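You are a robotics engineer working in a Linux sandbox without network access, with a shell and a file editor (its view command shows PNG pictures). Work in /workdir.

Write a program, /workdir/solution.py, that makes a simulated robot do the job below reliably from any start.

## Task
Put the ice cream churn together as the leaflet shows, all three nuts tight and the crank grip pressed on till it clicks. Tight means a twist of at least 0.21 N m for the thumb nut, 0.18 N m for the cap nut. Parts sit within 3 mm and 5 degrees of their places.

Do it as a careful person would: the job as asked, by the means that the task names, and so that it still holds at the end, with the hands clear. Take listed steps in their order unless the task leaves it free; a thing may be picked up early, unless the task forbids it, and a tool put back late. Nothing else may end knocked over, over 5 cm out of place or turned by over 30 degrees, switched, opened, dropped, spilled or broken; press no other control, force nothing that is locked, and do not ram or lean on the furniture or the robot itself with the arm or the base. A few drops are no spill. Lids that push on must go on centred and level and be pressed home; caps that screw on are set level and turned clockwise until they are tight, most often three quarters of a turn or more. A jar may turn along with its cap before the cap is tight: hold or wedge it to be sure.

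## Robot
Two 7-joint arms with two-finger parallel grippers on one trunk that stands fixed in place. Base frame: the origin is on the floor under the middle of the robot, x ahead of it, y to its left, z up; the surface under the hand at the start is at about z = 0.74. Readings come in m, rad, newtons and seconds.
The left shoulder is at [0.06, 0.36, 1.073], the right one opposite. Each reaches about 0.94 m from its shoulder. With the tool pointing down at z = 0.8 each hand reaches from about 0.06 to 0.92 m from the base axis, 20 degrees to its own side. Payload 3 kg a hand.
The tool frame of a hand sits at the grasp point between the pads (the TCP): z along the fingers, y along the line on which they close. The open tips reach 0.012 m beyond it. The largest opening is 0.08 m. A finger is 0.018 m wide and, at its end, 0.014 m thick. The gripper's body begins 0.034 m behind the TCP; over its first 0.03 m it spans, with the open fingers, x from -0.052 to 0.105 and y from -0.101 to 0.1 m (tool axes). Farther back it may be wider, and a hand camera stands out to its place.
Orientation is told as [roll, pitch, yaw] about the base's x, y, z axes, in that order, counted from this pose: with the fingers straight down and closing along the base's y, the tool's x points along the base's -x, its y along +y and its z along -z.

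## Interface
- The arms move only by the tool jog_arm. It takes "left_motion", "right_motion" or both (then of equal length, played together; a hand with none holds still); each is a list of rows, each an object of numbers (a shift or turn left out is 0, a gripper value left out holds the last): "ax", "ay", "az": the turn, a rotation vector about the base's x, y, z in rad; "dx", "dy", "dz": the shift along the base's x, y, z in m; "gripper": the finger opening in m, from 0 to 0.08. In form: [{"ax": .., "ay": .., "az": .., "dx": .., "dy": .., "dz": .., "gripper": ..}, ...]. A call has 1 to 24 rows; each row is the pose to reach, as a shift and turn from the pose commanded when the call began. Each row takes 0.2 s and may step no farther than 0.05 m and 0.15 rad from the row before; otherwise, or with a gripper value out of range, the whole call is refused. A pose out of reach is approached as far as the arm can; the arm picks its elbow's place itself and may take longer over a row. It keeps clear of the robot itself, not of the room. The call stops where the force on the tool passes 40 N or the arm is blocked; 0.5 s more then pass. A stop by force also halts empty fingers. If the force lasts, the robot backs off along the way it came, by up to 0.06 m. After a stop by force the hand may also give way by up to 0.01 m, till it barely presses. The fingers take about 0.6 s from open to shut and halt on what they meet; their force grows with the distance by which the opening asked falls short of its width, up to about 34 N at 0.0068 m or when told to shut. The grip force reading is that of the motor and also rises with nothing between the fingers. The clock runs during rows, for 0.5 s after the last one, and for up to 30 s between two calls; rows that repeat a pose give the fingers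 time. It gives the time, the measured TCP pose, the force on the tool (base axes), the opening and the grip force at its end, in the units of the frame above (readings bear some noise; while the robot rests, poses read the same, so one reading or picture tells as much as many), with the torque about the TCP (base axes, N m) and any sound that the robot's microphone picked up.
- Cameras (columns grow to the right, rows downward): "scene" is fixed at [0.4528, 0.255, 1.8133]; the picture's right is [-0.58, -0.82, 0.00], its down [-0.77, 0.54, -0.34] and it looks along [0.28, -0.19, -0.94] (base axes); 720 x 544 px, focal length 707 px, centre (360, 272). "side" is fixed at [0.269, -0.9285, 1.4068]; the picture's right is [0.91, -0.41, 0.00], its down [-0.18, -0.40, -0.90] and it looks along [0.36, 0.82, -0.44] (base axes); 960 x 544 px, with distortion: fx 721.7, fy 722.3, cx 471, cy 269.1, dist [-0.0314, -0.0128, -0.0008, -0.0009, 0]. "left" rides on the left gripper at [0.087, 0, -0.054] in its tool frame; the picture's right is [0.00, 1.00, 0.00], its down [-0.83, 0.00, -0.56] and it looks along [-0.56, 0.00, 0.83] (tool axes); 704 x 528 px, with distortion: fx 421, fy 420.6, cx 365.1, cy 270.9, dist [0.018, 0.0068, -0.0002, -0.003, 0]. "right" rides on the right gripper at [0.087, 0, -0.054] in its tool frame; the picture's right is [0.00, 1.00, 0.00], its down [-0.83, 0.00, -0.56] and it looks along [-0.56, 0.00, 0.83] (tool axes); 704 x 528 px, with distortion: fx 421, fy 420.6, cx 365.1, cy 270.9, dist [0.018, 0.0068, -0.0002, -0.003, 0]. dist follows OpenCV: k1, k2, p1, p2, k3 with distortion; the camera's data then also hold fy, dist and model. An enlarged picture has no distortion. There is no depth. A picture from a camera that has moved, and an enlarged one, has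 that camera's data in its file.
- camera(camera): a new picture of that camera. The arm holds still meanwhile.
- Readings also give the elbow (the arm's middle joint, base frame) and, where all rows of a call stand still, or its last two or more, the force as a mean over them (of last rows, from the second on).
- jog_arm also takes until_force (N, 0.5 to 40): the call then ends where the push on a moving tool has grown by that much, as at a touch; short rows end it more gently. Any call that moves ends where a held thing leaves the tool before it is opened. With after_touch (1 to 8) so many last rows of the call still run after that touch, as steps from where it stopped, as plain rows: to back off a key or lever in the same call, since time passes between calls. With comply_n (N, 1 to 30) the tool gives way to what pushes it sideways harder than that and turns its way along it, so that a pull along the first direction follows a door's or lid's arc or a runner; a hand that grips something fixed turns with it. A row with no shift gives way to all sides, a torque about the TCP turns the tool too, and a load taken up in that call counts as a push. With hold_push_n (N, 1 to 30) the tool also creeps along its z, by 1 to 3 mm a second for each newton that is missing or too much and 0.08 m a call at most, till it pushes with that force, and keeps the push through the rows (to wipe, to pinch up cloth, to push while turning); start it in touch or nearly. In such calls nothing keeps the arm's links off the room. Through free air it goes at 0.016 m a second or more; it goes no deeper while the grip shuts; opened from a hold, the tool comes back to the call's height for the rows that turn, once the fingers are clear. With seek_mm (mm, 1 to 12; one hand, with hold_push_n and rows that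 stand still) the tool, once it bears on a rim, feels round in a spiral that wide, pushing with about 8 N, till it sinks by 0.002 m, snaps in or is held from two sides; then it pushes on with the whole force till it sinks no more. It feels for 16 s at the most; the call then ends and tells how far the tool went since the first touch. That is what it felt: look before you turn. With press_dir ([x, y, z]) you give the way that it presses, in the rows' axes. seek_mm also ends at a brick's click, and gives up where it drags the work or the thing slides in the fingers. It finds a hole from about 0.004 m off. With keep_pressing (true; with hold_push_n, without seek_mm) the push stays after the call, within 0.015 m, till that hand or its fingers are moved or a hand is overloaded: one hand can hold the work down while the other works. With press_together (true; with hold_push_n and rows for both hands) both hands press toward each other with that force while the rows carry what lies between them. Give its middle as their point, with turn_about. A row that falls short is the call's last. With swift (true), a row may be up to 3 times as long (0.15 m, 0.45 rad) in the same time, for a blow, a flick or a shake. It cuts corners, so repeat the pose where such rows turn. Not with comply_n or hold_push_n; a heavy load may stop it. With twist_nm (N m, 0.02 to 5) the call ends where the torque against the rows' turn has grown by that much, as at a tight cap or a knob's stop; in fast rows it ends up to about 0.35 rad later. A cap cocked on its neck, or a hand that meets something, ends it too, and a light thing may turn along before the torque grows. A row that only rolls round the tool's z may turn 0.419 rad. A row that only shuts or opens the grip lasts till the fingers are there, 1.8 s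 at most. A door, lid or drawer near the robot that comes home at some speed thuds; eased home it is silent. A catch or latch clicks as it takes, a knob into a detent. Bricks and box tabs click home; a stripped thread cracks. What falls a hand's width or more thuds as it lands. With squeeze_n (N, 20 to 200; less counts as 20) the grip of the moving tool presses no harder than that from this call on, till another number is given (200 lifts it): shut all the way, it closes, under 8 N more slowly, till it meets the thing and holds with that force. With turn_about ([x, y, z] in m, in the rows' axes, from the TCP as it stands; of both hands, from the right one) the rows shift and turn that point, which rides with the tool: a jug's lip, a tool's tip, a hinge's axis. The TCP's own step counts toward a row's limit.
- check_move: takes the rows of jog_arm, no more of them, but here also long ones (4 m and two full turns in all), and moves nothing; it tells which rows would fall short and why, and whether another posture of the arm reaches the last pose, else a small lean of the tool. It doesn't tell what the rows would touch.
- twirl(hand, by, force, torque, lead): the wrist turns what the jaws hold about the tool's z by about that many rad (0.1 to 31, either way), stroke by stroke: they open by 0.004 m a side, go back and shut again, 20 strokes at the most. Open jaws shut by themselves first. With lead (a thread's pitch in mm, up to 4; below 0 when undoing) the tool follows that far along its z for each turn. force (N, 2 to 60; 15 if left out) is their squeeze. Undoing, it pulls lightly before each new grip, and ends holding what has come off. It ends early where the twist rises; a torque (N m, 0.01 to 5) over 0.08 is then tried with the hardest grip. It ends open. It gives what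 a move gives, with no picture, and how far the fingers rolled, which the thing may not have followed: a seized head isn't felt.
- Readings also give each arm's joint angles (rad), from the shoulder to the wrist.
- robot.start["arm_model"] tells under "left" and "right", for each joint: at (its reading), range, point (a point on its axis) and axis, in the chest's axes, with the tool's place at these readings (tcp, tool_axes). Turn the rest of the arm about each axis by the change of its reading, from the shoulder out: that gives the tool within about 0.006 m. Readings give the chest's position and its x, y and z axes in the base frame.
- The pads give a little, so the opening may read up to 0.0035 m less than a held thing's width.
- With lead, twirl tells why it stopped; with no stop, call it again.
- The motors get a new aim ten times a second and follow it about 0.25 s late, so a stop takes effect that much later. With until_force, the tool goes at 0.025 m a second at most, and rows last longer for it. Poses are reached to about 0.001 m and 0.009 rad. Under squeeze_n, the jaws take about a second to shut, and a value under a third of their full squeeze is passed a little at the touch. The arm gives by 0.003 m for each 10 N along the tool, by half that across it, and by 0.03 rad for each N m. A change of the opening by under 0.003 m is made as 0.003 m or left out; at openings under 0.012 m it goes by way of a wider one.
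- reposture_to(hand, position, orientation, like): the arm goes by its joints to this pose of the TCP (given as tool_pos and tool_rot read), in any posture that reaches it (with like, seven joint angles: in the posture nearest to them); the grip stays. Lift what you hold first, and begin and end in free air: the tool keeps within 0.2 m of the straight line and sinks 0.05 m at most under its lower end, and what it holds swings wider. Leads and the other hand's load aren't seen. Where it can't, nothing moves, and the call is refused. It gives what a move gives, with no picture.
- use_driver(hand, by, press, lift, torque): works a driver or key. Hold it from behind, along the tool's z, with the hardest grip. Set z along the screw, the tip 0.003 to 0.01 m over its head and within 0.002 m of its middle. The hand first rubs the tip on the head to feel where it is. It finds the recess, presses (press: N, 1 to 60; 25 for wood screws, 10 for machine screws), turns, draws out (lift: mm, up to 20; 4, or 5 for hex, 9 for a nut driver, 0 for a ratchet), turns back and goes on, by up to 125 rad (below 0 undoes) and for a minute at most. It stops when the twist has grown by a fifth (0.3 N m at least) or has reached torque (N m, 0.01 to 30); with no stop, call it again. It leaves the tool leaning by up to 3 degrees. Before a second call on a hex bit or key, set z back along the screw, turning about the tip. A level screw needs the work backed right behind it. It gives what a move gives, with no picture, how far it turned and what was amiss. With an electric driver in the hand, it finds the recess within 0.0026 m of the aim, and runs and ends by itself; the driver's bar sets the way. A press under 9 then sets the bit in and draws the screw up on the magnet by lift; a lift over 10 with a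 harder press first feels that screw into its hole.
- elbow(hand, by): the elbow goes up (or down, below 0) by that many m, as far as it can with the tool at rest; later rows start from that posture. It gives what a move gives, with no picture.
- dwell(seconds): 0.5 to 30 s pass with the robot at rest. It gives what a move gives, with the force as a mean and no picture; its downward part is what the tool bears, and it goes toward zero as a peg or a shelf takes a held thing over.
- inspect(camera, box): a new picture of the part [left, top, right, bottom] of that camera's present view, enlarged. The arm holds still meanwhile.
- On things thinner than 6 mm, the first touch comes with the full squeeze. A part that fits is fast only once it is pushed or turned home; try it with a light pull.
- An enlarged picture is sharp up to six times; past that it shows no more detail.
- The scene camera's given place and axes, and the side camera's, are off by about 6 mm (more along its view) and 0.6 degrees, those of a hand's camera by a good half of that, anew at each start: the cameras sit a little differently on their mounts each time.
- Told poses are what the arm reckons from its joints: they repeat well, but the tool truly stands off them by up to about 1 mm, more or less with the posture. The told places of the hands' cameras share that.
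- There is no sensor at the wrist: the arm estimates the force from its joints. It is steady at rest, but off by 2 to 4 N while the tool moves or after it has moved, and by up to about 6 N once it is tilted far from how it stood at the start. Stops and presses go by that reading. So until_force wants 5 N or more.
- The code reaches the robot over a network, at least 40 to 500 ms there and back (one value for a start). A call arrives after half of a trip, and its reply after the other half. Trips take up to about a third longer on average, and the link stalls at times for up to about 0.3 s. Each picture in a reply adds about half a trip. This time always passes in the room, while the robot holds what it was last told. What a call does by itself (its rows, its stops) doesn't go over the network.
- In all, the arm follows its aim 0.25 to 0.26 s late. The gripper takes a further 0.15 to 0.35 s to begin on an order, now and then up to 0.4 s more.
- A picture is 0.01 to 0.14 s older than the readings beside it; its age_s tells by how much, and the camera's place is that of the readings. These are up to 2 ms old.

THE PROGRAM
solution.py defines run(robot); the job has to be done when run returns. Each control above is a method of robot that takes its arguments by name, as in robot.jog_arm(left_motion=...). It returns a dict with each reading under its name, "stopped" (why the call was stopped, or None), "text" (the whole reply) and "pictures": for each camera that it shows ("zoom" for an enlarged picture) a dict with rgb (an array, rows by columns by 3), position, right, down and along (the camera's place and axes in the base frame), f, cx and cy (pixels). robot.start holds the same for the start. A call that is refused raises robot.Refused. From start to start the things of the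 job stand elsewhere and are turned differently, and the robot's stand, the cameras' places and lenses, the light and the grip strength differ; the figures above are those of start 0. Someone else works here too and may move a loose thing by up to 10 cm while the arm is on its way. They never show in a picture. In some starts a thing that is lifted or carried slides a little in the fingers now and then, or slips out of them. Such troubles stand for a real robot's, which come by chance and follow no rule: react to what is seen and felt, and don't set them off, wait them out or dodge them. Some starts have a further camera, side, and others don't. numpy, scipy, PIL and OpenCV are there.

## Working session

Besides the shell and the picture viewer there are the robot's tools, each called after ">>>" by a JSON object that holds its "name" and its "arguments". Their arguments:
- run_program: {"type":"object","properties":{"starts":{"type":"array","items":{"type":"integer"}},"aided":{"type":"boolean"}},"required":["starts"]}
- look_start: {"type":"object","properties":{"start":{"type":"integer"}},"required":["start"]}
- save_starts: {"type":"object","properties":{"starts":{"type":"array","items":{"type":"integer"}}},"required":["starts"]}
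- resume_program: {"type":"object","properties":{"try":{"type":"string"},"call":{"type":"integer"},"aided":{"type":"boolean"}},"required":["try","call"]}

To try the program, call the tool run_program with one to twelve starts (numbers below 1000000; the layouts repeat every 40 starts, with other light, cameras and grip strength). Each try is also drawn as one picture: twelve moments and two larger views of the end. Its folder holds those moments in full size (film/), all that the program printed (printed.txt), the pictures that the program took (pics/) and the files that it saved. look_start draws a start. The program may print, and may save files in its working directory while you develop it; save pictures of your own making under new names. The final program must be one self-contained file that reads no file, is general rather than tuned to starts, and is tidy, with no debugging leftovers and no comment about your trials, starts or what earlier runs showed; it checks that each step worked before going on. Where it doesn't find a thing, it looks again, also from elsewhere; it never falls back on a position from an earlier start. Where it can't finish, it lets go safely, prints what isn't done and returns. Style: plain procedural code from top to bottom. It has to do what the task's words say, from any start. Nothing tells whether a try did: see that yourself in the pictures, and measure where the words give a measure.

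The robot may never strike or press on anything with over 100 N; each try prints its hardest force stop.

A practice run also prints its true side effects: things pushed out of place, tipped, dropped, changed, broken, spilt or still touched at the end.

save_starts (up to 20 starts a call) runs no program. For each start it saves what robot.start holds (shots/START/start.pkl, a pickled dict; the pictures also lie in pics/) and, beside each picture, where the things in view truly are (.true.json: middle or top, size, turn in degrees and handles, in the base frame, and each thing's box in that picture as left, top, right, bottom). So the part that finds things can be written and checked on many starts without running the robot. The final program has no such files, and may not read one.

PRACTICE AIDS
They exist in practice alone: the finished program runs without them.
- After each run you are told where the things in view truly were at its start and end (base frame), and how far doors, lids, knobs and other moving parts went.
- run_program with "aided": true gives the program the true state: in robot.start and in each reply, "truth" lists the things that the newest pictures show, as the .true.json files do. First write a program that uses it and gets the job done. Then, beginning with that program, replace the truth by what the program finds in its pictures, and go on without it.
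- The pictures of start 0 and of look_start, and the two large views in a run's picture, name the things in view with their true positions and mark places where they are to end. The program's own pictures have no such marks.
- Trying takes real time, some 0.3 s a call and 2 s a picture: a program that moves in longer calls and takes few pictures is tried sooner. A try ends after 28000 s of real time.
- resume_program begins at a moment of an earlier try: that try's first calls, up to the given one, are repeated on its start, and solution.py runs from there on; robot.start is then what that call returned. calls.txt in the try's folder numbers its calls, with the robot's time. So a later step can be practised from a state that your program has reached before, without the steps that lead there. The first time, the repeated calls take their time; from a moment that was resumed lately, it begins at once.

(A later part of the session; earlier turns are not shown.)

```bash
cd /workdir && cat src/30*.py src/35*.py
```

```text
# ---------------------------------------------------------------- fitting shapes to pictures

MOUNT = frame((0.0866, 0, -0.0535)) @ frame(turn=(0, -0.5966, 0)) @ frame(turn=(0, 0, np.pi / 2))


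def prepare(shot, camera):
    """A picture with its camera's pose, its colour gradients and a field of edge directions."""
    rgb = cv2.GaussianBlur(shot["rgb"].astype(np.float32), (0, 0), 1.0)
    level = cv2.GaussianBlur(rgb, (0, 0), 4.0) + 12
    sharp = rgb - 0.7 * cv2.GaussianBlur(rgb, (0, 0), 3.0)
    gradients = []
    for order in ((1, 0), (0, 1)):
        gradient = cv2.Sobel(sharp, cv2.CV_32F, *order, scale=1 / 8) / level
        grey = gradient.mean(2, keepdims=True)
        gradients.append(np.dstack([grey, 1.5 * (gradient - grey)]))
    gx, gy = gradients
    xx, yy, xy = (gx * gx).sum(2), (gy * gy).sum(2), (gx * gy).sum(2)
    tensor = np.dstack([xx - yy, 2 * xy, xx + yy])
    field = tensor[..., :2] / (tensor[..., 2:] + 0.012 ** 2)
    return dict(rgb=rgb, tensor=tensor, field={0: field}, camera=camera, blockers=[],
                f=shot["f"], centre=np.array([shot["cx"], shot["cy"]]))


def pixels(picture, points):
    """Where points, given in the camera's frame, show in its picture."""
    return picture["centre"] + picture["f"] * points[..., :2] / np.maximum(points[..., 2:], 1e-3)


def project(picture, points):
    return pixels(picture, apply(inv(picture["camera"]), points))


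def sample(image, places):
    """The image's values at a table of places."""
    places = places.astype(np.float32)
    return np.concatenate([cv2.remap(image, places[first:first + 30000], None, cv2.INTER_LINEAR)
                           for first in range(0, len(places), 30000)])


def hidden(points, eye, solids):
    """Which points one of the convex solids hides from the eye."""
    covered = np.zeros(len(points), bool)
    for _, planes in solids:
        here = points @ planes[:, :3].T + planes[:, 3] + 0.0002
        there = planes[:, :3] @ eye + planes[:, 3] + 0.0002
        crossing = here / (here - there + 1e-12)
        covered |= np.where(here > there, crossing, 0).max(1).clip(0) < np.where(here > there, 1, crossing).min(1)
    return covered


def edges(shape, pose, picture, count=300):
    """Points and tangents, in the shape's frame, along the edges that the picture should show, and their share."""
    to_camera = inv(picture["camera"]) @ pose
    lines = list(shape["lines"])
    for corners, _ in shape["solids"]:
        order = cv2.convexHull(pixels(picture, apply(to_camera, corners)).astype(np.float32), returnPoints=False)
        lines.append(corners[np.r_[order.ravel(), order[0]]])
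    points, tangents = spaced(lines, count)
    seen = ~hidden(points, inv(to_camera)[:3, 3], shape["solids"] + shape["masks"])
    facing = seen.sum()
    for solids, place in picture["blockers"]:
        seen &= ~hidden(apply(inv(place) @ pose, points), apply(inv(place), picture["camera"][:3, 3]), solids)
    place = pixels(picture, apply(to_camera, points))
    seen &= ((place > 3) & (place < np.array(picture["rgb"].shape[1::-1]) - 4)).all(1)
    return points[seen], tangents[seen], seen.sum() / max(facing, 1)


def places_and_normals(picture, points, tangents):
    place = pixels(picture, points)
    way = pixels(picture, points + 1e-4 * tangents) - place
    way /= norm(way, axis=-1, keepdims=True) + 1e-9
    return place, way[..., ::-1] * (1, -1)


def agreement(image, normals):
    """How strongly edges, read from a tensor or a field, run across the given normals."""
    return image[..., 0] * (normals[..., 0] ** 2 - normals[..., 1] ** 2) + image[..., 1] * 2 * normals.prod(-1)


def offsets(spans, steps):
    """A grid of small motions, as poses, over shifts and turns of up to the given spans."""
    axes = [np.arange(-(span // step), span // step + 1) * step for span, step in zip(spans, steps)]
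    grid = np.stack(np.meshgrid(*axes, indexing="ij"), -1).reshape(-1, 6)
    poses = np.tile(np.eye(4), (len(grid), 1, 1))
    poses[:, :3, :3] = Rotation.from_rotvec(grid[:, 3:]).as_matrix()
    poses[:, :3, 3] = grid[:, :3]
    return poses


def search(shape, pose, picture, candidates, step):
    """The merit of each candidate pose, all of them close to the given one."""
    points, tangents, share = edges(shape, pose, picture, 200)
    if len(points) < 12:
        return np.zeros(len(candidates))
    blur = 0.5 * step * picture["f"] / norm(pose[:3, 3] - picture["camera"][:3, 3])
    blur = round(2 * max(blur, 0.8)) / 2
    fields = picture["field"]
    if blur not in fields:
        fields[blur] = cv2.GaussianBlur(fields[0], (0, 0), blur) * np.hypot(1, blur / 1.2)
    to_camera = (inv(picture["camera"]) @ candidates).astype(np.float32)
    turns = to_camera[:, :3, :3].transpose(0, 2, 1)
    place, normals = places_and_normals(picture, points @ turns + to_camera[:, None, :3, 3], tangents @ turns)
    return share * agreement(sample(fields[blur], place), normals).clip(-0.3, 1).mean(1)


def nearest_edges(shape, pose, picture, window):
    """For each edge point: how far off the picture's edge lies (m), its strength and its lever on the pose."""
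    points, tangents, _ = edges(shape, pose, picture, 500)
    if len(points) < 12:
        return np.zeros(0), np.zeros(0), np.zeros((0, 6))
    to_camera = inv(picture["camera"]) @ pose
    seen = apply(to_camera, points)
    place, normals = places_and_normals(picture, seen, tangents @ to_camera[:3, :3].T)
    pixel = seen[:, 2] / picture["f"]
    reach = max(window / np.median(pixel), 1.5)
    steps = np.arange(-np.ceil(1.6 * reach) - 1, np.ceil(1.6 * reach) + 2)
    tensor = sample(picture["tensor"], place[:, None] + steps[:, None] * normals[:, None])
    power = agreement(tensor, normals[:, None]).clip(0)
    size = np.sqrt(power)
    peaks = (size[:, 1:-1] >= size[:, :-2]) & (size[:, 1:-1] > size[:, 2:])
    strength = peaks * (power / (tensor[..., 2] + 0.012 ** 2))[:, 1:-1]
    best = (strength * size[:, 1:-1] ** 0.5 * np.exp(-(steps[1:-1] / reach) ** 2)).argmax(1)
    rows = np.arange(len(points))
    before, top, after = (size[rows, best + k] for k in range(3))
    miss = (steps[best + 1] + 0.5 * (after - before) / np.maximum(2 * top - before - after, 1e-9)) * pixel
    push = np.c_[normals, -(normals * seen[:, :2]).sum(1) / seen[:, 2]] @ to_camera[:3, :3]
    return miss, strength[rows, best], np.c_[push, np.cross(points, push)]


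def refine(shape, pose, picture, spread, basis=None, window=0.0015):
    """Moves a pose until the shape's edges lie on those of the picture; gives it with a score from 0 to 1.

    spread is the pose's uncertainty in shift and turn, along the axes of basis (default: its own).
    """
    basis = pose if basis is None else basis
    inner, spread, motion = inv(basis) @ pose, np.maximum(spread, 1e-7), np.zeros(6)
    for scale in (1, 0.7, 0.5, 0.35, 0.25, 0.25):
        pose = basis @ frame(motion[:3], motion[3:]) @ inner
        miss, strength, lever = nearest_edges(shape, pose, picture, window * scale)
        if len(miss) < 12:
            return pose, 0.0
        push = lever[:, :3] @ inner[:3, :3].T
        lever = np.c_[push, lever[:, 3:] @ inner[:3, :3].T + np.cross(inner[:3, 3], push)] * spread
        change = np.zeros(6)
        for _ in range(4):
            left = miss - lever @ change
            weight = strength / (1 + (left / (0.5 * window * scale)) ** 2) ** 2 / (0.4 * window) ** 2
            change = np.linalg.solve((lever.T * weight) @ lever + np.eye(6), (lever.T * weight) @ miss - motion / spread)
        motion = motion + change * spread
    slack = max(0.3 * window, 1.2 * norm(pose[:3, 3] - picture["camera"][:3, 3]) / picture["f"])
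    score = np.mean(strength * np.exp(-((miss - lever @ change) / slack) ** 2))
    return basis @ frame(motion[:3], motion[3:]) @ inner, score


def fit(shape, guess, picture, spans, step=0.001, basis=None, spread=None):
    """Searches round a guess, as far as the spans of shift and turn along the axes of basis, and refines the best."""
    basis = guess if basis is None else basis
    points = apply(inv(basis) @ guess, edges(shape, guess, picture)[0])
    levers = [max(norm(np.cross(axis, points), axis=1).max(initial=0), 0.004) for axis in np.eye(3)]
    motions = offsets(spans, [step] * 3 + [1.2 * step / lever for lever in levers])
    best = basis @ motions[search(shape, guess, picture, basis @ motions @ inv(basis) @ guess, step).argmax()]
    spread = np.maximum(np.multiply(spans, 0.5), (0.0003, 0.0003, 0.0003, 0, 0, 0)) if spread is None else spread
    return refine(shape, best @ inv(basis) @ guess, picture, spread, best, max(0.0015, 1.5 * step))


# ---------------------------------------------------------------- finding parts on the table

def spots(radius, z, count=6):
    return circle(radius, z, sides=count)[:-1]


def points_mm(*points):
    return np.array(points) / 1000


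# For each part: its colour, points on it that show this colour, the turn after which it looks the same
# (0 if it is round) and the step in which its turn is tried. Larger parts come first.
LOOKS = {
    "tub": ("red", points_mm(*[(x, y, 134) for x in (-102, -90, 90, 102) for y in (-7, 7)]), 180, 5),
    "bridge": ("red", points_mm(*[(x, y, 12) for x in (-104, -55, -20, 20, 55, 104) for y in (-9, 9)]), 180, 3),
    "canister": ("steel", spots(36, 100, 10), 0, 1),
    "lid": ("cream", spots(38, 10, 10), 0, 1),
    "dasher": ("cream", points_mm(*[(x, 0, 79) for x in (-33, 33, -24, -15, 15, 24)]), 180, 12),
    "crank": ("red", points_mm((-9, 0, 11), (10, 8, 11), (10, -8, 11), (28, 0, 11), (42, 7, 11), (42, -7, 11)), 360, 8),
    "first nut": ("brass", spots(8, 14), 60, 20),
    "second nut": ("brass", spots(8, 14), 60, 20),
    "cap nut": ("black", spots(8, 18), 60, 20),
    "grip": ("brown", np.vstack([spots(7, 42, 4), spots(5, 15, 4)]), 0, 1),
}
# The angles, in degrees about its x, by which a part that has fallen may lie rolled over.
ROLLS = {"canister": [90], "dasher": [90], "first nut": [90, 180], "second nut": [90, 180], "crank": [90, -90],
         "cap nut": [90], "grip": [85]}
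DASHER_FOOT = 0.004


def resting(name, roll):
    """A part's pose on the table at the origin, rolled over by this angle."""
    if not roll:
        return upright(0, 0, TABLE + (DASHER_FOOT if name == "dasher" else 0))
    pose = frame(turn=(roll, 0, 0))
    points = apply(pose, SHAPES[name]["cloud"])
    return shifted(pose, 0, -(points[:, 1].min() + points[:, 1].max()) / 2, TABLE - points[:, 2].min())


def toppled(pose):
    return pose[2, 2] < 0.5


def footprint(name, pose, count):
    """So many points on the table round the part at this pose."""
    points = apply(pose, SHAPES[name]["cloud"])[:, :2]
    return spaced([loop(1000 * points[ConvexHull(points).vertices], 1000 * TABLE)], count)[0]


def outline(name, pose):
    return FULL_CANISTER if name == "canister" and toppled(pose) else SHAPES[name]


def colour_mask(picture, colour):
    """Where the picture has this colour, judged against the wood of the table, which fills most of it."""
    logs = np.log(picture["rgb"] + 6)
    tint = np.dstack([logs.mean(2), logs[..., 0] - logs[..., 1], logs[..., 1] - logs[..., 2]])
    light, red, yellow = np.moveaxis(tint - np.median(tint[60:350:4, ::4].reshape(-1, 3), axis=0), 2, 0)
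    mask = {"wood": (abs(red) < 0.1) & (abs(yellow) < 0.1),
            "red": red > 0.22,
            "steel": (red < -0.09) & (yellow < -0.2),
            "cream": (red < -0.06) & (yellow < -0.06) & (light > -0.9),
            "brass": (yellow > 0.18) & (red < 0.25),
            "black": (light < -0.3) & (red < -0.05) & (yellow < -0.12),
            "brown": (light < -0.4) & (red > -0.1) & (red < 0.25)}[colour]
    return cv2.dilate(mask.astype(np.float32), np.ones((3, 3)))


def seen_past(picture, *left_out):
    """The picture, told that the fingers and all known things but these may hide what is looked for."""
    blockers = [(SHAPES[name]["solids"] + SHAPES[name]["masks"], pose)
                for name, pose in things.items() if name not in left_out]
    return dict(picture, blockers=picture["blockers"] + blockers)


def locate(name, guess, picture, span=0.006, turn=0.1):
    """Fits a part at rest to a picture, from a guess that may be off by span and turn."""
    spans, basis = np.array([span, span, 0, 0, 0, turn if LOOKS[name][2] else 0]), guess
    if toppled(guess):
        spans[4:] = 0.15 * (name in ("dasher", "crank")), turn
        basis = upright(*apply(guess, SHAPES[name]["cloud"]).mean(0), yaw_of(guess))
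    return fit(outline(name, guess), guess, seen_past(picture, name), spans, max(span / 8, 0.001), basis, spans / 2)


def find(name, picture, roll):
    """Searches all of the table in a picture for a part that rests with this roll; gives a pose and a score."""
    colour, keys, period, turn_step = LOOKS[name]
    view, rest = seen_past(picture, name), resting(name, roll)
    mask, wood = colour_mask(picture, colour), colour_mask(picture, "wood")
    keys, around = apply(rest, keys), footprint(name, rest, 16)
    around[:, :2] *= 1.05 + 0.008 / norm(around[:, :2], axis=1, keepdims=True)
    if toppled(rest) and abs(rest[2, 2]) < 0.5:
        period, turn_step = 360, np.degrees(0.006 / norm(around[:, :2], axis=1).max())
    x, y = np.meshgrid(np.arange(0.53, 1.0, 0.004), np.arange(-0.42, 0.68, 0.004))
    grid = np.c_[x.ravel(), y.ravel(), np.zeros(x.size)]
    for spot in state["empty spots"]:
        grid = grid[norm(grid[:, :2] - spot, axis=1) > 0.015]
    tried = []
    for yaw in np.radians(np.arange(0, max(period, 1), turn_step)):
        places, turn = grid, upright(0, 0, 0, yaw)
        for image, points, least in ((mask, keys[:2], 0.4), (mask, keys, 0.72), (wood, around, 0.45)):
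            if len(places):
                places = places[sample(image, project(picture, places[:, None] + apply(turn, points))).mean(1) > least]
        for solids, pose in view["blockers"]:
            middles = apply(inv(pose), places + apply(turn, keys).mean(0))
            places = places[~hidden(middles, apply(inv(pose), picture["camera"][:3, 3]), solids)]
        tiles = np.floor(places[:, :2] / 0.04) @ (1, 100)
        for tile in np.unique(tiles):
            candidates = np.tile(turn @ rest, (np.sum(tiles == tile), 1, 1))
            candidates[:, :3, 3] += places[tiles == tile]
            merit = search(outline(name, rest), candidates[len(candidates) // 2], view, candidates, 0.004)
            tried.append((merit.max(), candidates[merit.argmax()]))
    tried.sort(key=lambda entry: -entry[0])
    fits = [locate(name, pose, picture, 0.005, np.radians(turn_step)) for _, pose in tried[:8]]
    fits = [(pose, score * edges(outline(name, pose), pose, view)[2]) for pose, score in fits]
    return max(fits, key=lambda fit: fit[1], default=(None, 0.0))
```

```bash
cd /workdir && cat src/40*.py src/50*.py
```

```text
# ---------------------------------------------------------------- moving the arms

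SHOULDERS = {"left": np.array([0.06, 0.36, 1.073]), "right": np.array([0.06, -0.36, 1.073])}
SIGN = {"left": 1, "right": -1}
OTHER = {"left": "right", "right": "left"}
REACH = 0.706
ROW_KEYS = ("dx", "dy", "dz", "ax", "ay", "az")

state = {}
things = {}


def send(control, **arguments):
    reply = getattr(state["robot"], control)(**arguments)
    if "left_tool_pos" in reply:
        state["readings"] = reply
    state["heard"] += "".join(line for line in reply["text"].splitlines() if line.startswith("heard"))
    return reply


def reading(hand, name):
    return state["readings"][hand + "_" + name]


def tool(hand):
    return frame(reading(hand, "tool_pos"), Rotation.from_euler("xyz", reading(hand, "tool_rot")).as_rotvec()) @ DOWN


def hand_pose(x, y, z, yaw=0.0, pitch=0.0):
    """A tool pose with the fingers down; a pitch below 0 swings them away from the camera's side."""
    return upright(x, y, z, yaw) @ frame(turn=(0, pitch, 0)) @ DOWN


def backed(pose, distance):
    return pose @ frame((0, 0, -distance))


def heading(hand, pose):
    way = pose[:3, 3] - SHOULDERS[hand]
    return np.arctan2(way[1], way[0])


def stretch(hand, pose):
    """How far the arm has to stretch from its shoulder to its wrist for this pose of the tool."""
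    way = pose[:3, 3] - 0.207 * pose[:3, 2] - SHOULDERS[hand]
    along = way @ pose[:3, 2]
    return np.hypot(along, norm(way - along * pose[:3, 2]) - 0.088)


def yaw_and_lean(pose):
    axis = np.cross((0, 0, -1.0), pose[:3, 2])
    lean = axis * np.arctan2(norm(axis), -pose[2, 2]) / max(norm(axis), 1e-9)
    return yaw_of(frame(turn=-lean) @ pose @ DOWN), lean


def wrist_turn(hand, pose):
    """The tool's yaw, counted from the middle of the wrist's range, which spans 2.86 rad either way."""
    return wrap(yaw_and_lean(pose)[0] - heading(hand, pose) + SIGN[hand] * 0.785)


def between(hand, start, end, step=0.045):
    """Poses from start to end, turning the way round that stays within the wrist's range."""
    yaws = [wrist_turn(hand, pose) + heading(hand, pose) - SIGN[hand] * 0.785 for pose in (start, end)]
    first, last = (np.r_[pose[:3, 3], yaw_and_lean(pose)[1], yaw] for pose, yaw in zip((start, end), yaws))
    change = last - first
    count = int(max(norm(change[:3]) / step, norm(change[3:6]) / 0.14 + abs(change[6]) / 0.14)) + 1
    steps = (first + change * (index + 1) / count for index in range(count))
    return [frame(values[:3], values[3:6]) @ upright(0, 0, 0, values[6]) @ DOWN for values in steps]


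def row(start, end):
    return dict(zip(ROW_KEYS, map(float, np.r_[end[:3, 3] - start[:3, 3], turn_of(end @ inv(start))])))


def jog(hand, rows, **options):
    return send("jog_arm", **{hand + "_motion": rows}, **options)


def follow(hand, poses, opening=None, **options):
    """Moves the tool through the poses; gives the last reply, which tells of a stop."""
    poses = [tool(hand)] + list(poses)
    for first in range(0, len(poses) - 1, 20):
        rows = [row(poses[first], pose) for pose in poses[first + 1:first + 21]]
        if opening is not None:
            rows = [dict(values, gripper=opening) for values in rows]
        reply = jog(hand, rows, **options)
        if reply["stopped"]:
            break
    return reply


def move(hand, target, step=0.045, **options):
    return follow(hand, between(hand, tool(hand), target, step), **options)


def settle(hand, target):
    """Takes out what a move has left of error."""
    for _ in range(3):
        error = inv(tool(hand)) @ target
        if norm(error[:3, 3]) < 0.0006 and norm(turn_of(error)) < 0.004:
            break
        move(hand, target)


def grip(hand, opening):
    jog(hand, [dict(gripper=float(opening))])
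    return reading(hand, "opening")


# ---------------------------------------------------------------- keeping clear

def obstacles(*left_out):
    """Points on all known things, and on a slope behind them that stands for the leaflet."""
    clouds = [apply(pose, SHAPES[name]["cloud"]) for name, pose in things.items() if name not in left_out]
    y, height = np.meshgrid(np.arange(-0.4, 0.5, 0.02), np.arange(0, 0.28, 0.02))
    clouds.append(np.c_[state["back"] + 0.7 * height.ravel(), y.ravel(), TABLE + height.ravel()])
    return np.vstack(clouds)


def clearance(pose, boxes, cloud):
    """The least distance (up to 0.04 m) from boxes that ride with the pose to the points."""
    points = apply(inv(pose), cloud)
    points = points[((points > boxes[:, 0].min(0) - 0.04) & (points < boxes[:, 1].max(0) + 0.04)).all(1)]
    outside = np.maximum(boxes[:, None, 0] - points, points - boxes[:, None, 1]).clip(0)
    return np.sqrt((outside ** 2).sum(2).min(initial=0.04 ** 2))


def headroom(pose, boxes):
    """How high the boxes stay above the table."""
    return pose[2, 3] + (boxes * pose[2, :3]).min(1).sum(1).min() - TABLE


def load_boxes(hand):
    """The hand's boxes, with one more for what it holds and for how far that could slide down."""
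    boxes = hand_boxes(max(reading(hand, "opening"), 0.0))
    if hand in state["held"]:
        name, in_hand = state["held"][hand]
        points = apply(in_hand, SHAPES[name]["cloud"])
        slide = np.clip(0.012 - points[:, 2].min(), 0, 0.04) - 0.01
        points = np.vstack([points, points - slide * tool(hand)[2, :3]])
        boxes = np.vstack([boxes, [[points.min(0), points.max(0)]]])
    return boxes


def within_reach(hand, pose):
    """The pose, drawn toward the shoulder as far as it takes to reach it."""
    back = -0.005 * np.array([np.cos(heading(hand, pose)), np.sin(heading(hand, pose))])
    while stretch(hand, pose) > REACH + 0.004:
        pose = shifted(pose, *back)
    return pose


def route(hand, target, opening):
    """The lowest way up, across and down to the target that passes everything with room to spare."""
    start = tool(hand)
    boxes = np.vstack([load_boxes(hand), hand_boxes(opening or 0.0)])
    cloud = obstacles(*[name for name, _ in state["held"].values()])
    lowest = max(start[2, 3], target[2, 3], TABLE + 0.06)
    for height in np.arange(lowest, max(lowest, 1.1) + 0.01, 0.02):
        up, over = (within_reach(hand, shifted(pose, dz=height - pose[2, 3])) for pose in (start, target))
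        room = min([0.025] + [clearance(pose, boxes, cloud) - 0.002 for pose in (start, target) if pose[2, 3] > height - 0.01])
        if all(clearance(pose, boxes, cloud) >= max(room, 0.012) and headroom(pose, boxes) > 0.005
               for pose in [up] + between(hand, up, over, 0.015)):
            break
    poses = []
    for first, last in ((start, up), (up, over), (over, target)):
        if norm(first - last) > 0.003 or last is target:
            poses += between(hand, first, last, 0.03 if hand in state["held"] else 0.045) + [last]
    return poses


def check_hold(hand):
    """Makes sure that the fingers still have the part that they took."""
    if hand in state["held"] and reading(hand, "opening") < 0.0015:
        name = state["held"].pop(hand)[0]
        del things[name]
        raise RuntimeError("the %s slipped out of the fingers" % name)


def travel(hand, target, opening=None):
    """Goes through free air to the target, which has open room above it."""
    check_hold(hand)
    reply = follow(hand, route(hand, target, opening), opening)
    check_hold(hand)
    error = inv(tool(hand)) @ target
    if norm(error[:3, 3]) > 0.012 or norm(turn_of(error)) > 0.12:
        raise RuntimeError("the %s arm did not get where it was sent (%s)" % (hand, reply["stopped"] or "out of reach"))


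def park(hand):
    target = hand_pose(0.47, SIGN[hand] * 0.42, 1.03)
    if norm(tool(hand) - target) > 0.05:
        travel(hand, target)


# ---------------------------------------------------------------- looking

VIEWPOINTS = [("left", 0.58, 0.16, 1.12, 0), ("right", 0.60, -0.14, 1.06, 0), ("left", 0.58, 0.38, 1.10, 0),
              ("left", 0.72, 0.36, 1.06, -1.2), ("right", 0.72, -0.12, 1.06, 1.0), ("left", 0.54, 0.10, 1.02, 0),
              ("right", 0.74, -0.16, 1.04, 0), ("left", 0.74, 0.42, 1.06, 0)]


def look(hand, points=None):
    """A picture from a hand's camera: all of its view, or enlarged on the given points."""
    lens = state["robot"].start["pictures"][hand]
    size = np.array(lens["rgb"].shape[1::-1])
    middle, half = size / 2, size / 2
    if points is not None:
        seen = apply(inv(tool(hand) @ state["mount"][hand]), points)
        place = pixels(dict(f=lens["f"], centre=np.array([lens["cx"], lens["cy"]])), seen).clip(0, size)
        margin = 0.014 * lens["f"] / max(seen[:, 2].mean(), 0.05)
        half = size * np.clip(max((np.ptp(place, axis=0) / 2 + margin) / size), 0.1, 0.5)
        middle = np.clip((place.min(0) + place.max(0)) / 2, half, size - half)
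    shot = send("inspect", camera=hand, box=[int(edge) for edge in np.r_[middle - half, middle + half]])["pictures"]["zoom"]
    axes = Rotation.from_matrix(np.array([shot["right"], shot["down"], shot["along"]]).T)
    pose = frame(shot["position"], axes.as_rotvec()) @ inv(MOUNT)
    picture = dict(prepare(shot, pose @ state["mount"][hand]), tool=pose)
    for boxes, place in ((hand_boxes(reading(hand, "opening"))[:4], pose),
                         (hand_boxes(reading(OTHER[hand], "opening")), tool(OTHER[hand]))):
        picture["blockers"].append(([solid([corners]) for corners in box_corners(boxes)], place))
    if hand in state["held"]:
        name, in_hand = state["held"][hand]
        things[name] = pose @ in_hand
    return picture


def look_at(hand, name):
    return look(hand, apply(things[name], SHAPES[name]["cloud"]))


def calibrate(hand):
    """Finds, once, how the camera really sits on the hand, from the edges of the open pads."""
    for _, x, y, z, yaw in [viewpoint for viewpoint in VIEWPOINTS if viewpoint[0] == hand]:
        if state["mount"][hand] is MOUNT:
            travel(hand, hand_pose(x, y, z, yaw), 0.08)
            picture = dict(look(hand, apply(tool(hand), np.vstack(OPEN_PADS["lines"]))), camera=MOUNT, blockers=[])
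            shifts = offsets((0.01, 0.01, 0.014, 0, 0, 0), [0.001] * 6)
            pose = shifts[search(OPEN_PADS, np.eye(4), picture, shifts, 0.001).argmax()]
            pose, score = refine(OPEN_PADS, pose, picture, [0.004] * 3 + [0.006] * 3, pose @ MOUNT, 0.001)
            note("calibrate", hand, score)  #D
            if score > 0.5:
                state["mount"][hand] = inv(pose) @ MOUNT
    if state["mount"][hand] is MOUNT:
        raise RuntimeError("the %s camera does not show the pads" % hand)


def recognise(names, picture):
    """Enters those of the named parts that the picture shows on the table; after a setback they may lie toppled."""
    for name in names:
        rolls = np.radians([0] + (ROLLS.get(name, []) if state["setbacks"] else []))
        fits = [find(name, picture, roll) for roll in rolls]
        pose, score = max(fits, key=lambda fit: fit[1])
        note("find", name, score, pose, all=" ".join("%.2f" % fit[1] for fit in fits))  #D
        if score > 0.52:
            things[name] = pose
            if name == "tub":
                things[name] = upright(*pose[:3, 3], wrap(yaw_of(pose) + np.pi / 2, np.pi) - np.pi / 2)
            if name == "dasher" and not toppled(pose):
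                things["stand"] = upright(*pose[:2, 3], TABLE)
            if not state["seated"]:
                state["back"] = max(state["back"], footprint(name, pose, 16)[:, 0].max() + 0.02)


def survey(names, viewpoints=VIEWPOINTS):
    """Looks over the table, from one place after another, until the named parts are found; tells whether they are."""
    for hand, x, y, z, yaw in viewpoints:
        missing = [name for name in names if name not in things]
        if missing and hand not in state["held"]:
            park(OTHER[hand])
            calibrate(hand)
            travel(hand, hand_pose(x, y, z, yaw), 0.08)
            recognise(missing, look(hand))
    return all(name in things for name in names)


def look_closely(hand, name):
    """Measures a part at rest and what stands round it; forgets the part if it is not there, and tells so."""
    picture = look(hand)
    if state["setbacks"] and name != "tub" and norm((things[name] - things["tub"])[:2, 3]) > 0.08:
        recognise([name], picture)
    pose, score = locate(name, things[name], look_at(hand, name), 0.012, 0.15)
    note("close", name, score, pose, off=pose[:3, 3] - things[name][:3, 3])  #D
    if score < (0.25 if name == "tub" else 0.4):
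        state["empty spots"].append(apply(things.pop(name), SHAPES[name]["cloud"]).mean(0)[:2])
        recognise([name], picture)
        return False
    update(name, pose)
    for other in [other for other in things if other in LOOKS and other not in ["tub", name] + state["seated"]]:
        if edges(SHAPES[other], things[other], seen_past(picture, other))[2] > 0.5:
            pose, score = locate(other, things[other], picture, 0.008)
            note("  near", other, score, pose, off=pose[:3, 3] - things[other][:3, 3])  #D
            if score > 0.5:
                update(other, pose)
    return True


def update(name, pose):
    """Gives a part its measured pose, and moves along what is joined to it."""
    joined = [name]
    if name == "tub" or name in state["seated"]:
        joined = ["tub"] + state["seated"]
    elif name == "dasher" and norm((things["stand"] - things[name])[:3, 3]) < 0.01:
        joined.append("stand")
    change = pose @ inv(things[name])
    for part in joined:
        things[part] = change @ things[part]


def measure_churn():
    """Measures from above where the churn stands now, and searches the table for it if it is gone."""
    park("right")
    for _ in range(3):
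        before = things["tub"]
        travel("left", within_reach("left", hand_pose(*before[:2, 3], 1.0, yaw_of(before) + np.pi / 2)), 0.08)
        if look_closely("left", "tub"):
            return
        survey(["tub"])
        pose, things["tub"] = things.get("tub", before), before
        update("tub", pose)
    raise RuntimeError("the churn is nowhere to be seen")


def churn_in_place(hand):
    """Whether the churn still stands where it was measured."""
    name = "bridge" if "bridge" in state["seated"] else "tub"
    pose, score = locate(name, things[name], look(hand), 0.005, 0.02)
    note("track", name, score, pose, off=pose[:3, 3] - things[name][:3, 3])  #D
    return score > 0.25


# How far, in shift and tilt, a part that has dropped into the churn may be off its seat.
ASTRAY = {"canister": (0.028, 0.028, 0.008, 0.15, 0.15), "dasher": (0.012, 0.012, 0.004, 0.4, 0.4),
          "lid": (0.016, 0.016, 0.024, 0.4, 0.4)}


def search_churn(name, seat):
    """Looks whether a part that is missing is on its seat or close to it."""
    measure_churn()
    guess, (_, _, period, turn_step) = things["tub"] @ seat, LOOKS[name]
    spans = ASTRAY.get(name, (0.004, 0.004, 0.008, 0.1, 0.1))
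    points = apply(guess, SHAPES[name]["cloud"])
    picture = seen_past(look("left", np.vstack([points + spans[:3], points - spans[:3]])), name)
    fits = [fit(SHAPES[name], guess @ upright(0, 0, 0, turn), picture, (*spans, 0), 0.003,
                spread=(0.002, 0.002, 0.002, 0.03, 0.03, 0.1)) for turn in np.radians(np.arange(0, max(period, 1), turn_step))]
    pose, score = max(fits, key=lambda fit: fit[1])
    note("churn", name, score, pose)  #D
    if score > 0.5:
        things[name] = pose


def measure_shaft(hand, lean):
    """Measures how the dasher, which stands loosely in its socket, leans and is turned."""
    picture = seen_past(look(hand, apply(things["dasher"], SHAFT["cloud"])), "dasher")
    pose, score = fit(SHAFT, things["dasher"], picture, (0, 0, 0, lean, lean, 0.2), 0.0007)
    note("shaft", "dasher", score, pose, off=apply(pose, (0, 0, .14)) - apply(things["dasher"], (0, 0, .14)))  #D
    if score > 0.25:
        things["dasher"] = pose
    return score > 0.25


def measure_held(hand):
    """Measures how the part sits in the fingers, where it may have slid down or swung."""
    name, in_hand = state["held"][hand]
    body = apply(tool(hand) @ in_hand, SHAPES[name]["cloud"])
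    picture = seen_past(look(hand, np.vstack([body, body - (0, 0, 0.015)])), name)
    edges_shown = FULL_CANISTER if name == "canister" else SHAPES[name]
    pads = upright(*picture["tool"][:3, 3], yaw_of(picture["tool"] @ upright(0, 0, 0, np.pi / 2)) - np.pi / 2)
    spread = (0.0005, 0.0005, 0.002, 0.02, 0.02, 0.05 if name == "dasher" else 0.005)
    fits = [fit(edges_shown, things[name], picture, (0, 0, 0.002, 0, 0.04, 0), basis=pads, spread=spread)]
    for drop in np.arange(0, body[:, 2].max() - pads[2, 3] + 0.012, 0.008):
        pose, score = fit(edges_shown, shifted(things[name], dz=-drop), picture, (0, 0, 0.004, 0, 0.3, 0), basis=pads, spread=spread)
        fits.append((pose, score - 0.08))
    pose, score = max(fits, key=lambda fit: fit[1])
    if name == "bridge":
        by_holes, holes_score = fit(BRIDGE_HOLES, pose, picture, (0.006, 0, 0, 0, 0, 0), 0.0005, spread=(0.002, 0.0002, 0, 0, 0, 0))
        pose = by_holes if holes_score > 0.35 else pose
    change = inv(picture["tool"]) @ pose @ inv(in_hand)  #D
    note("held", name, score, pose, off=change[:3, 3], turn=turn_of(change))  #D
    if score > 0.3:
        state["held"][hand] = name, inv(picture["tool"]) @ pose
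        things[name] = pose
    return score > 0.3
```

```bash
cd /workdir && cat src/60*.py src/70*.py
```

```text
# ---------------------------------------------------------------- choosing grasps

# Where the pads take a part, in mm: the x of an upright axis, their distance from it, their height, the step
# in degrees by which the hand may turn round that axis, and the part's width there. Last comes how far the
# hand may lean if it is to put the part on the churn; below 0, the hold serves only to move it on the table.
NUT_HOLDS = [(0, 0, 16, 60, 26, 0), (0, 0, 16, 15, 28, -1)]
HOLDS = {
    "tub": [(0, radius, 88, 15, 11, -1) for radius in (-80.5, 80.5)],
    "canister": [(0, radius, 80, 15, 5, 0.3) for radius in (-43.65, 43.65)],
    "dasher": [(0, 0, 122.5, 15, 14, 0.45)],
    "lid": [(0, 0, 30, 15, 31, 0.3)],
    "bridge": [(x, 0, 14, 180, 32, 0.45) for x in range(-60, 61, 10)],
    "first nut": NUT_HOLDS,
    "second nut": NUT_HOLDS,
    "crank": [(0, 0, 14, 360, 27, 0), (54.7, 0, 27, 15, 8, -1)],
    "cap nut": [(0, 0, 18, 60, 26, 0), (0, 0, 18, 15, 28, -1)],
    "grip": [(0, 0, 30, 15, 25, 0)],
}
# Where they take a toppled part, closing along its x: the x and z of the spot and the width there.
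SIDE_HOLDS = {"canister": [(x, 88, 5) for x in (-43.65, 43.65)], "dasher": [(0, 118, 14)], "first nut": [(0, 9, 28)],
              "second nut": [(0, 9, 28)], "crank": [(54.7, 25, 8)], "cap nut": [(0, 9, 28)], "grip": [(0, 28, 25)]}
SPARE_OPENING = 0.016
HOVER = 0.055
TABLE_EDGE = 0.56
FORK_HEADING = 0.35
ORDER = ["canister", "dasher", "lid", "bridge", "first nut", "second nut", "crank", "cap nut", "grip"]


def upright_grasps(name, final):
    """The ways to hold a standing part: a cost, the tool's pose in the part's frame and the width."""
    found = []
    for x, radius, z, step, width, most_lean in HOLDS[name]:
        for pitch, yaw in itertools.product(np.arange(-6, 7) * 0.15, np.radians(np.arange(0, 360, step))):
            if not final or abs(pitch) < most_lean + 0.01:
                height = max(z, 2 + 12 * np.cos(pitch) + 9 * np.sin(abs(pitch)))
                pose = upright(x / 1000, 0, 0, yaw) @ hand_pose(0, radius / 1000, height / 1000, 0, pitch)
                if clearance(pose, hand_boxes(0)[4:], SHAPES[name]["cloud"]) > 0.003:
                    found.append((2 * abs(pitch) + 0.02 * abs(x) + 0.5 * (most_lean < 0), pose, width / 1000))
    return found


def side_grasps(name):
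    """The ways to hold a toppled part, so that it can be turned up about the line on which the fingers close."""
    found = []
    on_pads = [(0, 2), (0, 6), (0, 9), (-6, 8), (6, 8)]
    for (x, z, width), roll, yaw, (across, along) in itertools.product(
            SIDE_HOLDS[name], np.arange(-31, 32) * 0.1, (-np.pi / 2, np.pi / 2), on_pads):
        pose = frame((x / 1000, 0, z / 1000), (roll, 0, 0)) @ hand_pose(0, 0, 0, yaw) @ frame((-across / 1000, 0, -along / 1000))
        if clearance(pose, hand_boxes(width / 1000 + SPARE_OPENING), SHAPES[name]["cloud"]) > 0.003:
            found.append((0.05 * (along + abs(across)), pose, width / 1000))
    return found


def grasps(name, final):
    """The grasps for a part as it rests now; if final, those that serve to put it on the churn."""
    if not toppled(things[name]):
        return upright_grasps(name, final)
    return side_grasps(name) if name == "dasher" or not final else []


def clears_table(pose):
    boxes = hand_boxes(0.03)
    return headroom(pose, boxes[:4]) > 0.0015 and headroom(pose, boxes[4:]) > 0.007


def effort(hand, pose, boxes, cloud):
    """What it costs to come down to this pose: in room, reach, lean and turn of the wrist. Infinite if it can't be done."""
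    lean = np.arccos(np.clip(-pose[2, 2], -1, 1))
    if lean > 1.15 or not clears_table(pose):
        return np.inf
    reach, turn = max(stretch(hand, shifted(pose, dz=up)) for up in (0, HOVER)), abs(wrist_turn(hand, pose))
    if reach > REACH or turn > 2.55:
        return np.inf
    ways_off = [shifted(pose, dz=0.03)] + [backed(pose, distance) for distance in (0.03, HOVER) if lean > 0.1]
    room = min(clearance(place, boxes, cloud) for place in [pose] + ways_off)
    if room < 0.005:
        return np.inf
    failures = sum(norm(pose - failed) < 0.3 for failed in state["failed poses"])
    return 100 * max(0.02 - room, 0) + 30 * max(reach - 0.68, 0) + 3 * max(lean - 0.9, 0) + 0.1 * turn + 1.5 * failures


def ways_to_take(hand, name, pose, choices, cloud):
    """Those grasps that suit the part at this pose, the easiest first."""
    ways = [(cost + effort(hand, pose @ grasp, hand_boxes(width + SPARE_OPENING), cloud), grasp, width)
            for cost, grasp, width in choices]
    return sorted((way for way in ways if way[0] < np.inf), key=lambda way: way[0])


def best_place(hand, name, grasp, width, places, final):
    """Of the places for a part, the easiest with this grasp, and its cost."""
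    boxes = hand_boxes(width + SPARE_OPENING)[4 if final else 0:]
    cloud = obstacles(name, "dasher") if final else obstacles(name)
    costs = [effort(hand, place @ grasp, boxes, cloud) + 0.05 * norm(turn_of(inv(place) @ things[name])) for place in places]
    return min(costs), places[int(np.argmin(costs))]


def plan(hand, name, places, final):
    """The best grasp that takes a part from where it stands to one of the places: cost, grasp, width and place."""
    plans = []
    for cost, grasp, width in ways_to_take(hand, name, things[name], grasps(name, final), obstacles(name)):
        more, place = best_place(hand, name, grasp, width, places, final)
        if name == "tub":
            pull = (place - things[name])[:2, 3]
            more += 2 - 2 * (place[:2, :3] @ grasp[:3, 3]) @ pull / norm(grasp[:2, 3]) / norm(pull)
        if more < np.inf:
            here = norm(turn_of(inv(tool(hand)) @ things[name] @ grasp)) < 0.12
            plans.append((cost + more - 0.5 * here, grasp, width, place))
        if len(plans) == 40:
            break
    return min(plans, key=lambda entry: entry[0], default=None)


def plan_move(name, drawback, roll=None):
    """The cost, hand and free place on the table for moving a part, and for turning it to this roll if one is given."""
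    cloud, start = obstacles(name), things[name]
    rest = resting(name, roll_of(start) * toppled(start) if roll is None else roll)
    ground, rim = cKDTree(cloud[:, :2]), footprint(name, rest, 40)
    choices = [choice for choice in grasps(name, False) if clears_table(rest @ choice[1])]
    ways = [(hand, way) for hand in SIGN for way in ways_to_take(hand, name, start, choices, cloud)[:6]]
    turns = np.radians(np.arange(0, 360, 15 if name == "bridge" else 40))
    spots = [upright(x, y, 0, yaw_of(start) + turn) for x, y, turn
             in itertools.product(np.arange(0.58, 0.77, 0.02), np.arange(-0.32, 0.55, 0.02), turns)]
    best = (np.inf, None, None)
    for cost, spot in sorted(((5 * norm(spot[:2, 3] - start[:2, 3]), spot) for spot in spots), key=lambda entry: entry[0]):
        if not ways or cost + min(way[0] for _, way in ways) > best[0] - 0.4:
            break
        points = apply(spot, rim)[:, :2]
        if points[:, 0].min() < TABLE_EDGE or ground.query(points, distance_upper_bound=0.016)[0].min() < 0.015:
            continue
        more, hand = min((plain + effort(hand, spot @ rest @ grasp, hand_boxes(width + SPARE_OPENING), cloud), hand)
                         for hand, (plain, grasp, width) in ways)
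        if cost + more < best[0]:
            best = min(best, (cost + more + drawback(spot @ rest), hand, spot @ rest), key=lambda entry: entry[0])
    note("plan move", name, *best)  #D
    return best


def plan_handover(name, seats):
    """How to move or turn a part so that the left hand can take it to the churn; failing that, how to make room round it."""
    cloud, roll = obstacles(name), roll_of(things[name])
    if not toppled(things[name]):
        wanted = [choice for choice in grasps(name, True) if choice[1][2, 2] < -0.999]
    elif name == "dasher":
        wanted = [choice for choice in side_grasps(name) if best_place("left", name, *choice[1:], seats, True)[0] < np.inf]
    else:
        goal = np.pi / 2 if abs(roll) > 2.4 else 0.0
        rolls = [goal + short * (1 if goal else np.sign(roll)) for short in (0, 0.12, 0.24)]
        for next_roll in rolls:
            _, hand, spot = plan_move(name, lambda spot: 0, next_roll)
            if hand:
                return hand, name, spot
        wanted = [choice for choice in side_grasps(name) if clears_table(resting(name, rolls[-1]) @ choice[1])]
    _, hand, spot = plan_move(name, lambda spot: min((way[0] for way in ways_to_take("left", name, spot, wanted, cloud)),
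                                                     default=np.inf))
    if hand:
        return hand, name, spot
    body = cKDTree(apply(things[name], SHAPES[name]["cloud"]))
    loose = [other for other in ORDER if other in things and other != name and other not in state["seated"]]
    gaps = {other: body.query(things[other][:3, 3])[0] for other in loose}
    for other in sorted((other for other in loose if gaps[other] < 0.13), key=gaps.get):
        _, hand, spot = plan_move(other, lambda spot: 0 if body.query(spot[:3, 3])[0] > 0.15 and spot[1, 3] < -0.1 else np.inf)
        if hand:
            return hand, other, spot
    raise RuntimeError("neither hand can get at the " + name)


def fork_pose(tub, distance):
    """The right hand, level and with its camera down, at this distance from the churn's axis."""
    return upright(*tub[:2, 3], TABLE + 0.15, FORK_HEADING) @ hand_pose(-distance, 0, 0, 0, -np.pi / 2 - 0.03)


def plan_tub(home):
    """A place for the tub, close to its home, where its studs are in reach and the other parts have room."""
    others, tub = obstacles("tub"), things["tub"]
    room, needs = cKDTree(others), []
    for index, name in enumerate(ORDER):
        cloud = obstacles("tub", *ORDER[:index + 1])
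        ways = [(hand, way) for hand in SIGN for way in ways_to_take(hand, name, things[name], grasps(name, False), cloud)]
        if ways and norm(things[name][:2, 3] - tub[:2, 3]) < 0.3:
            needs.append((name, sorted(ways, key=lambda way: way[1][0])))
    best_cost, best = np.inf, tub
    shifts = itertools.product(np.arange(-10, 4) * 0.01, np.arange(-3, 9) * 0.01)
    for shift in sorted(shifts, key=norm):
        cost, place = 25 * norm(shift) + 0.8 * any(shift), shifted(tub, *shift)
        if cost >= best_cost:
            break
        cost += 3 * (any(shift) and norm(place[:2, 3] - home[:2, 3]) > 0.043)
        cloud = apply(place, SHAPES["tub"]["cloud"])
        reaches = [stretch("left", hand_pose(*apply(place, (x, 0, 0.17)))) for x in (-STUD_X, STUD_X)]
        if max(*reaches, stretch("right", fork_pose(place, 0.06))) > 0.703 - 0.006 * any(shift) or place[0, 3] < 0.68:
            continue
        if any(shift) and min(room.query(cloud - share * np.r_[shift, 0], distance_upper_bound=0.02)[0].min()
                              for share in (0, 0.4)) < 0.015:
            continue
        for name, ways in needs:
            least = np.inf
            for hand, (plain, grasp, width) in ways:
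                if plain >= least:
                    break
                gap = clearance(things[name] @ grasp, hand_boxes(width + SPARE_OPENING), cloud)
                if gap > 0.01:
                    least = min(least, plain + 100 * max(0.022 - gap, 0))
            cost += min(max(least - ways[0][1][0] - 1, 0), 10)
        if cost < best_cost:
            best_cost, best = cost, place
    note("plan tub", "tub", best_cost, best, shift=best[:3, 3] - tub[:3, 3])  #D
    return best


# ---------------------------------------------------------------- taking and putting down

def lower(hand, target, step=0.004, force=9):
    """Feels its way down toward the target; gives how far above it the tool came to rest."""
    while True:
        height = tool(hand)[2, 3]
        stopped = move(hand, target, step, until_force=force)["stopped"]
        if not stopped or tool(hand)[2, 3] > height - 0.001:
            return tool(hand)[2, 3] - target[2, 3]


def rise(hand, height=HOVER):
    move(hand, within_reach(hand, shifted(tool(hand), dz=height)), 0.012)


def pick(hand, name, places, final):
    """Looks closely at a part and closes the fingers on it; tells whether it is there and a grasp suits one of the places."""
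    seen = False
    for _ in range(6):
        choice = plan(hand, name, places, final) if name in things else None
        if choice is None:
            return False
        _, grasp, width, _ = choice
        target = things[name] @ grasp
        away = inv(tool(hand)) @ backed(target, HOVER)
        if seen and norm(away[:3, 3]) < 0.008 and norm(turn_of(away)) < 0.2:
            break
        park(OTHER[hand])
        calibrate(hand)
        state["aim"] = target
        travel(hand, backed(target, HOVER), width + SPARE_OPENING)
        seen = look_closely(hand, name)
    else:
        raise RuntimeError("the %s could not be made out from close by" % name)
    move(hand, backed(target, HOVER))
    state["width"] = 0.0
    if lower(hand, target) < 0.003:
        settle(hand, target)
        state["width"] = grip(hand, 0)
    note("pick", name, state["width"], things[name], hand=hand, cost=choice[0], lean=norm(yaw_and_lean(target)[1]), x=grasp[0, 3])  #D
    if not max(width - 0.005, 0.002) < state["width"] < width + 0.004:
        grip(hand, width + SPARE_OPENING)
        move(hand, backed(target, HOVER), 0.012)
        raise RuntimeError("the fingers did not get hold of the " + name)
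    state.update(aim=None, spot=things[name])
    state["held"][hand] = name, inv(grasp)
    return True


def release(hand):
    name, in_hand = state["held"].pop(hand)
    things[name] = tool(hand) @ in_hand
    grip(hand, state["width"] + SPARE_OPENING)


def carry(hand, pose):
    """Takes what the hand holds through free air to this pose."""
    travel(hand, pose @ inv(state["held"][hand][1]))


def put_down(hand, place):
    """Sets the held part on the table, where it drops onto its nearest side if it is let go at a tilt."""
    name, in_hand = state["held"][hand]
    carry(hand, shifted(place, dz=0.02 + 0.03 * (name in ("canister", "dasher"))))
    measure_held(hand)
    target = place @ inv(state["held"][hand][1])
    if not clears_table(shifted(target, dz=0.003)):
        target = place @ inv(in_hand)
    move(hand, shifted(target, dz=0.01), 0.012, until_force=9)
    lower(hand, shifted(target, dz=-0.005), 0.0015, 6)
    release(hand)
    middle = apply(things[name], SHAPES[name]["cloud"]).mean(0)
    roll = min(np.radians([0] + ROLLS.get(name, [])), key=lambda roll: abs(wrap(roll - roll_of(place))))
    rest = upright(0, 0, 0, yaw_of(things[name])) @ resting(name, roll)
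    things[name] = shifted(rest, *(middle - apply(rest, SHAPES[name]["cloud"]).mean(0))[:2])
    move(hand, backed(tool(hand), HOVER), 0.012)


def on_seat(name, seat):
    off = inv(things["tub"] @ seat) @ things[name]
    return norm(off[:2, 3]) < 0.004 and abs(off[2, 3]) < (0.005 if name in ORDER[:2] else 0.009) and off[2, 2] > 0.97


def fetch(name, seats):
    """Gets a part into the left hand, by way of other places on the table if need be; not if it is on its seat already."""
    if "left" in state["held"]:
        return True
    if not survey([name], VIEWPOINTS[:2]):
        search_churn(name, seats[0])
    elif name != "canister" or state["setbacks"]:
        measure_churn()
    if name in things and on_seat(name, seats[0]):
        return False
    places = [things["tub"] @ seat for seat in seats]
    for _ in range(10):
        if not survey([name]):
            raise RuntimeError("the %s is nowhere to be seen" % name)
        if pick("left", name, places, True):
            rise("left")
            return True
        if name in things:
            hand, part, spot = plan_handover(name, places)
            if pick(hand, part, [spot], False):
                rise(hand)
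                put_down(hand, spot)
    raise RuntimeError("the %s could not be brought within reach" % name)


def hold_over(name, seats, height):
    """Holds a part this high over the easiest of its seats, which are given in the tub's frame; gives that place."""
    places = [things["tub"] @ seat for seat in seats]
    place = best_place("left", name, inv(state["held"]["left"][1]), state["width"], places, True)[1]
    carry("left", shifted(place, dz=height))
    if not measure_held("left"):
        raise RuntimeError("the %s does not sit in the fingers as it was taken" % name)
    if not churn_in_place("left"):
        raise RuntimeError("the churn is not where it stood")
    return place


def around(radius, count):
    return [upright(radius * np.cos(angle), radius * np.sin(angle), 0) for angle in np.arange(count) * 2 * np.pi / count]


PROBES = [np.eye(4)] + around(0.0012, 6) + around(0.0024, 10)


def slide_on(goal, entry, probes=PROBES):
    """Lowers the held part to the goal, above which the fit begins at the height entry.

    Where it comes to bear too high, it is lifted and tried again a little off.
    """
    name, in_hand = state["held"]["left"]
    target = goal @ inv(in_hand)
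    move("left", shifted(target, dz=max(tool("left")[2, 3] - target[2, 3], entry + 0.004)))
    short = entry + 0.004 + lower("left", shifted(target, dz=entry + 0.004), 0.002)
    for probe in probes:
        target = goal @ probe @ inv(in_hand)
        settle("left", shifted(target, dz=short))
        short = lower("left", shifted(target, dz=-0.006), 0.0012, 7) - 0.006
        note("slide", name, tool("left") @ in_hand, short=short, force=np.array(reading("left", "wrist_force")) / 1000)  #D
        check_hold("left")
        if short < min(0.003, entry / 2):
            return
        rise("left", 0.004)
        short += 0.004
        if short > entry + 0.016:
            break
    rise("left", 0.02)
    raise RuntimeError("the %s does not go to its place" % name)


def press(force):
    """Presses down with this force and eases off; gives the lowest height of the tool."""
    jog("left", [{"dz": 0.0}] * 12, hold_push_n=force)
    note("press", force, tool("left")[:3, 3], np.array(reading("left", "wrist_force")) / 1000)  #D
    return tool("left")[2, 3]


def touch_top(name, height, opening):
    """Brings the fingertips, this far apart, down on the top of a part; gives the tool's height if it were home."""
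    over = hand_pose(*things[name][:2, 3], things[name][2, 3] + height + 0.012, yaw_and_lean(tool("left"))[0])
    rise("left", max(over[2, 3] + 0.015 - tool("left")[2, 3], 0.001))
    move("left", shifted(over, dz=tool("left")[2, 3] - over[2, 3]))
    grip("left", opening)
    move("left", shifted(over, dz=0.015), 0.012)
    settle("left", shifted(over, dz=0.015))
    lower("left", shifted(over, dz=-0.005), 0.0015)
    return over[2, 3]
```

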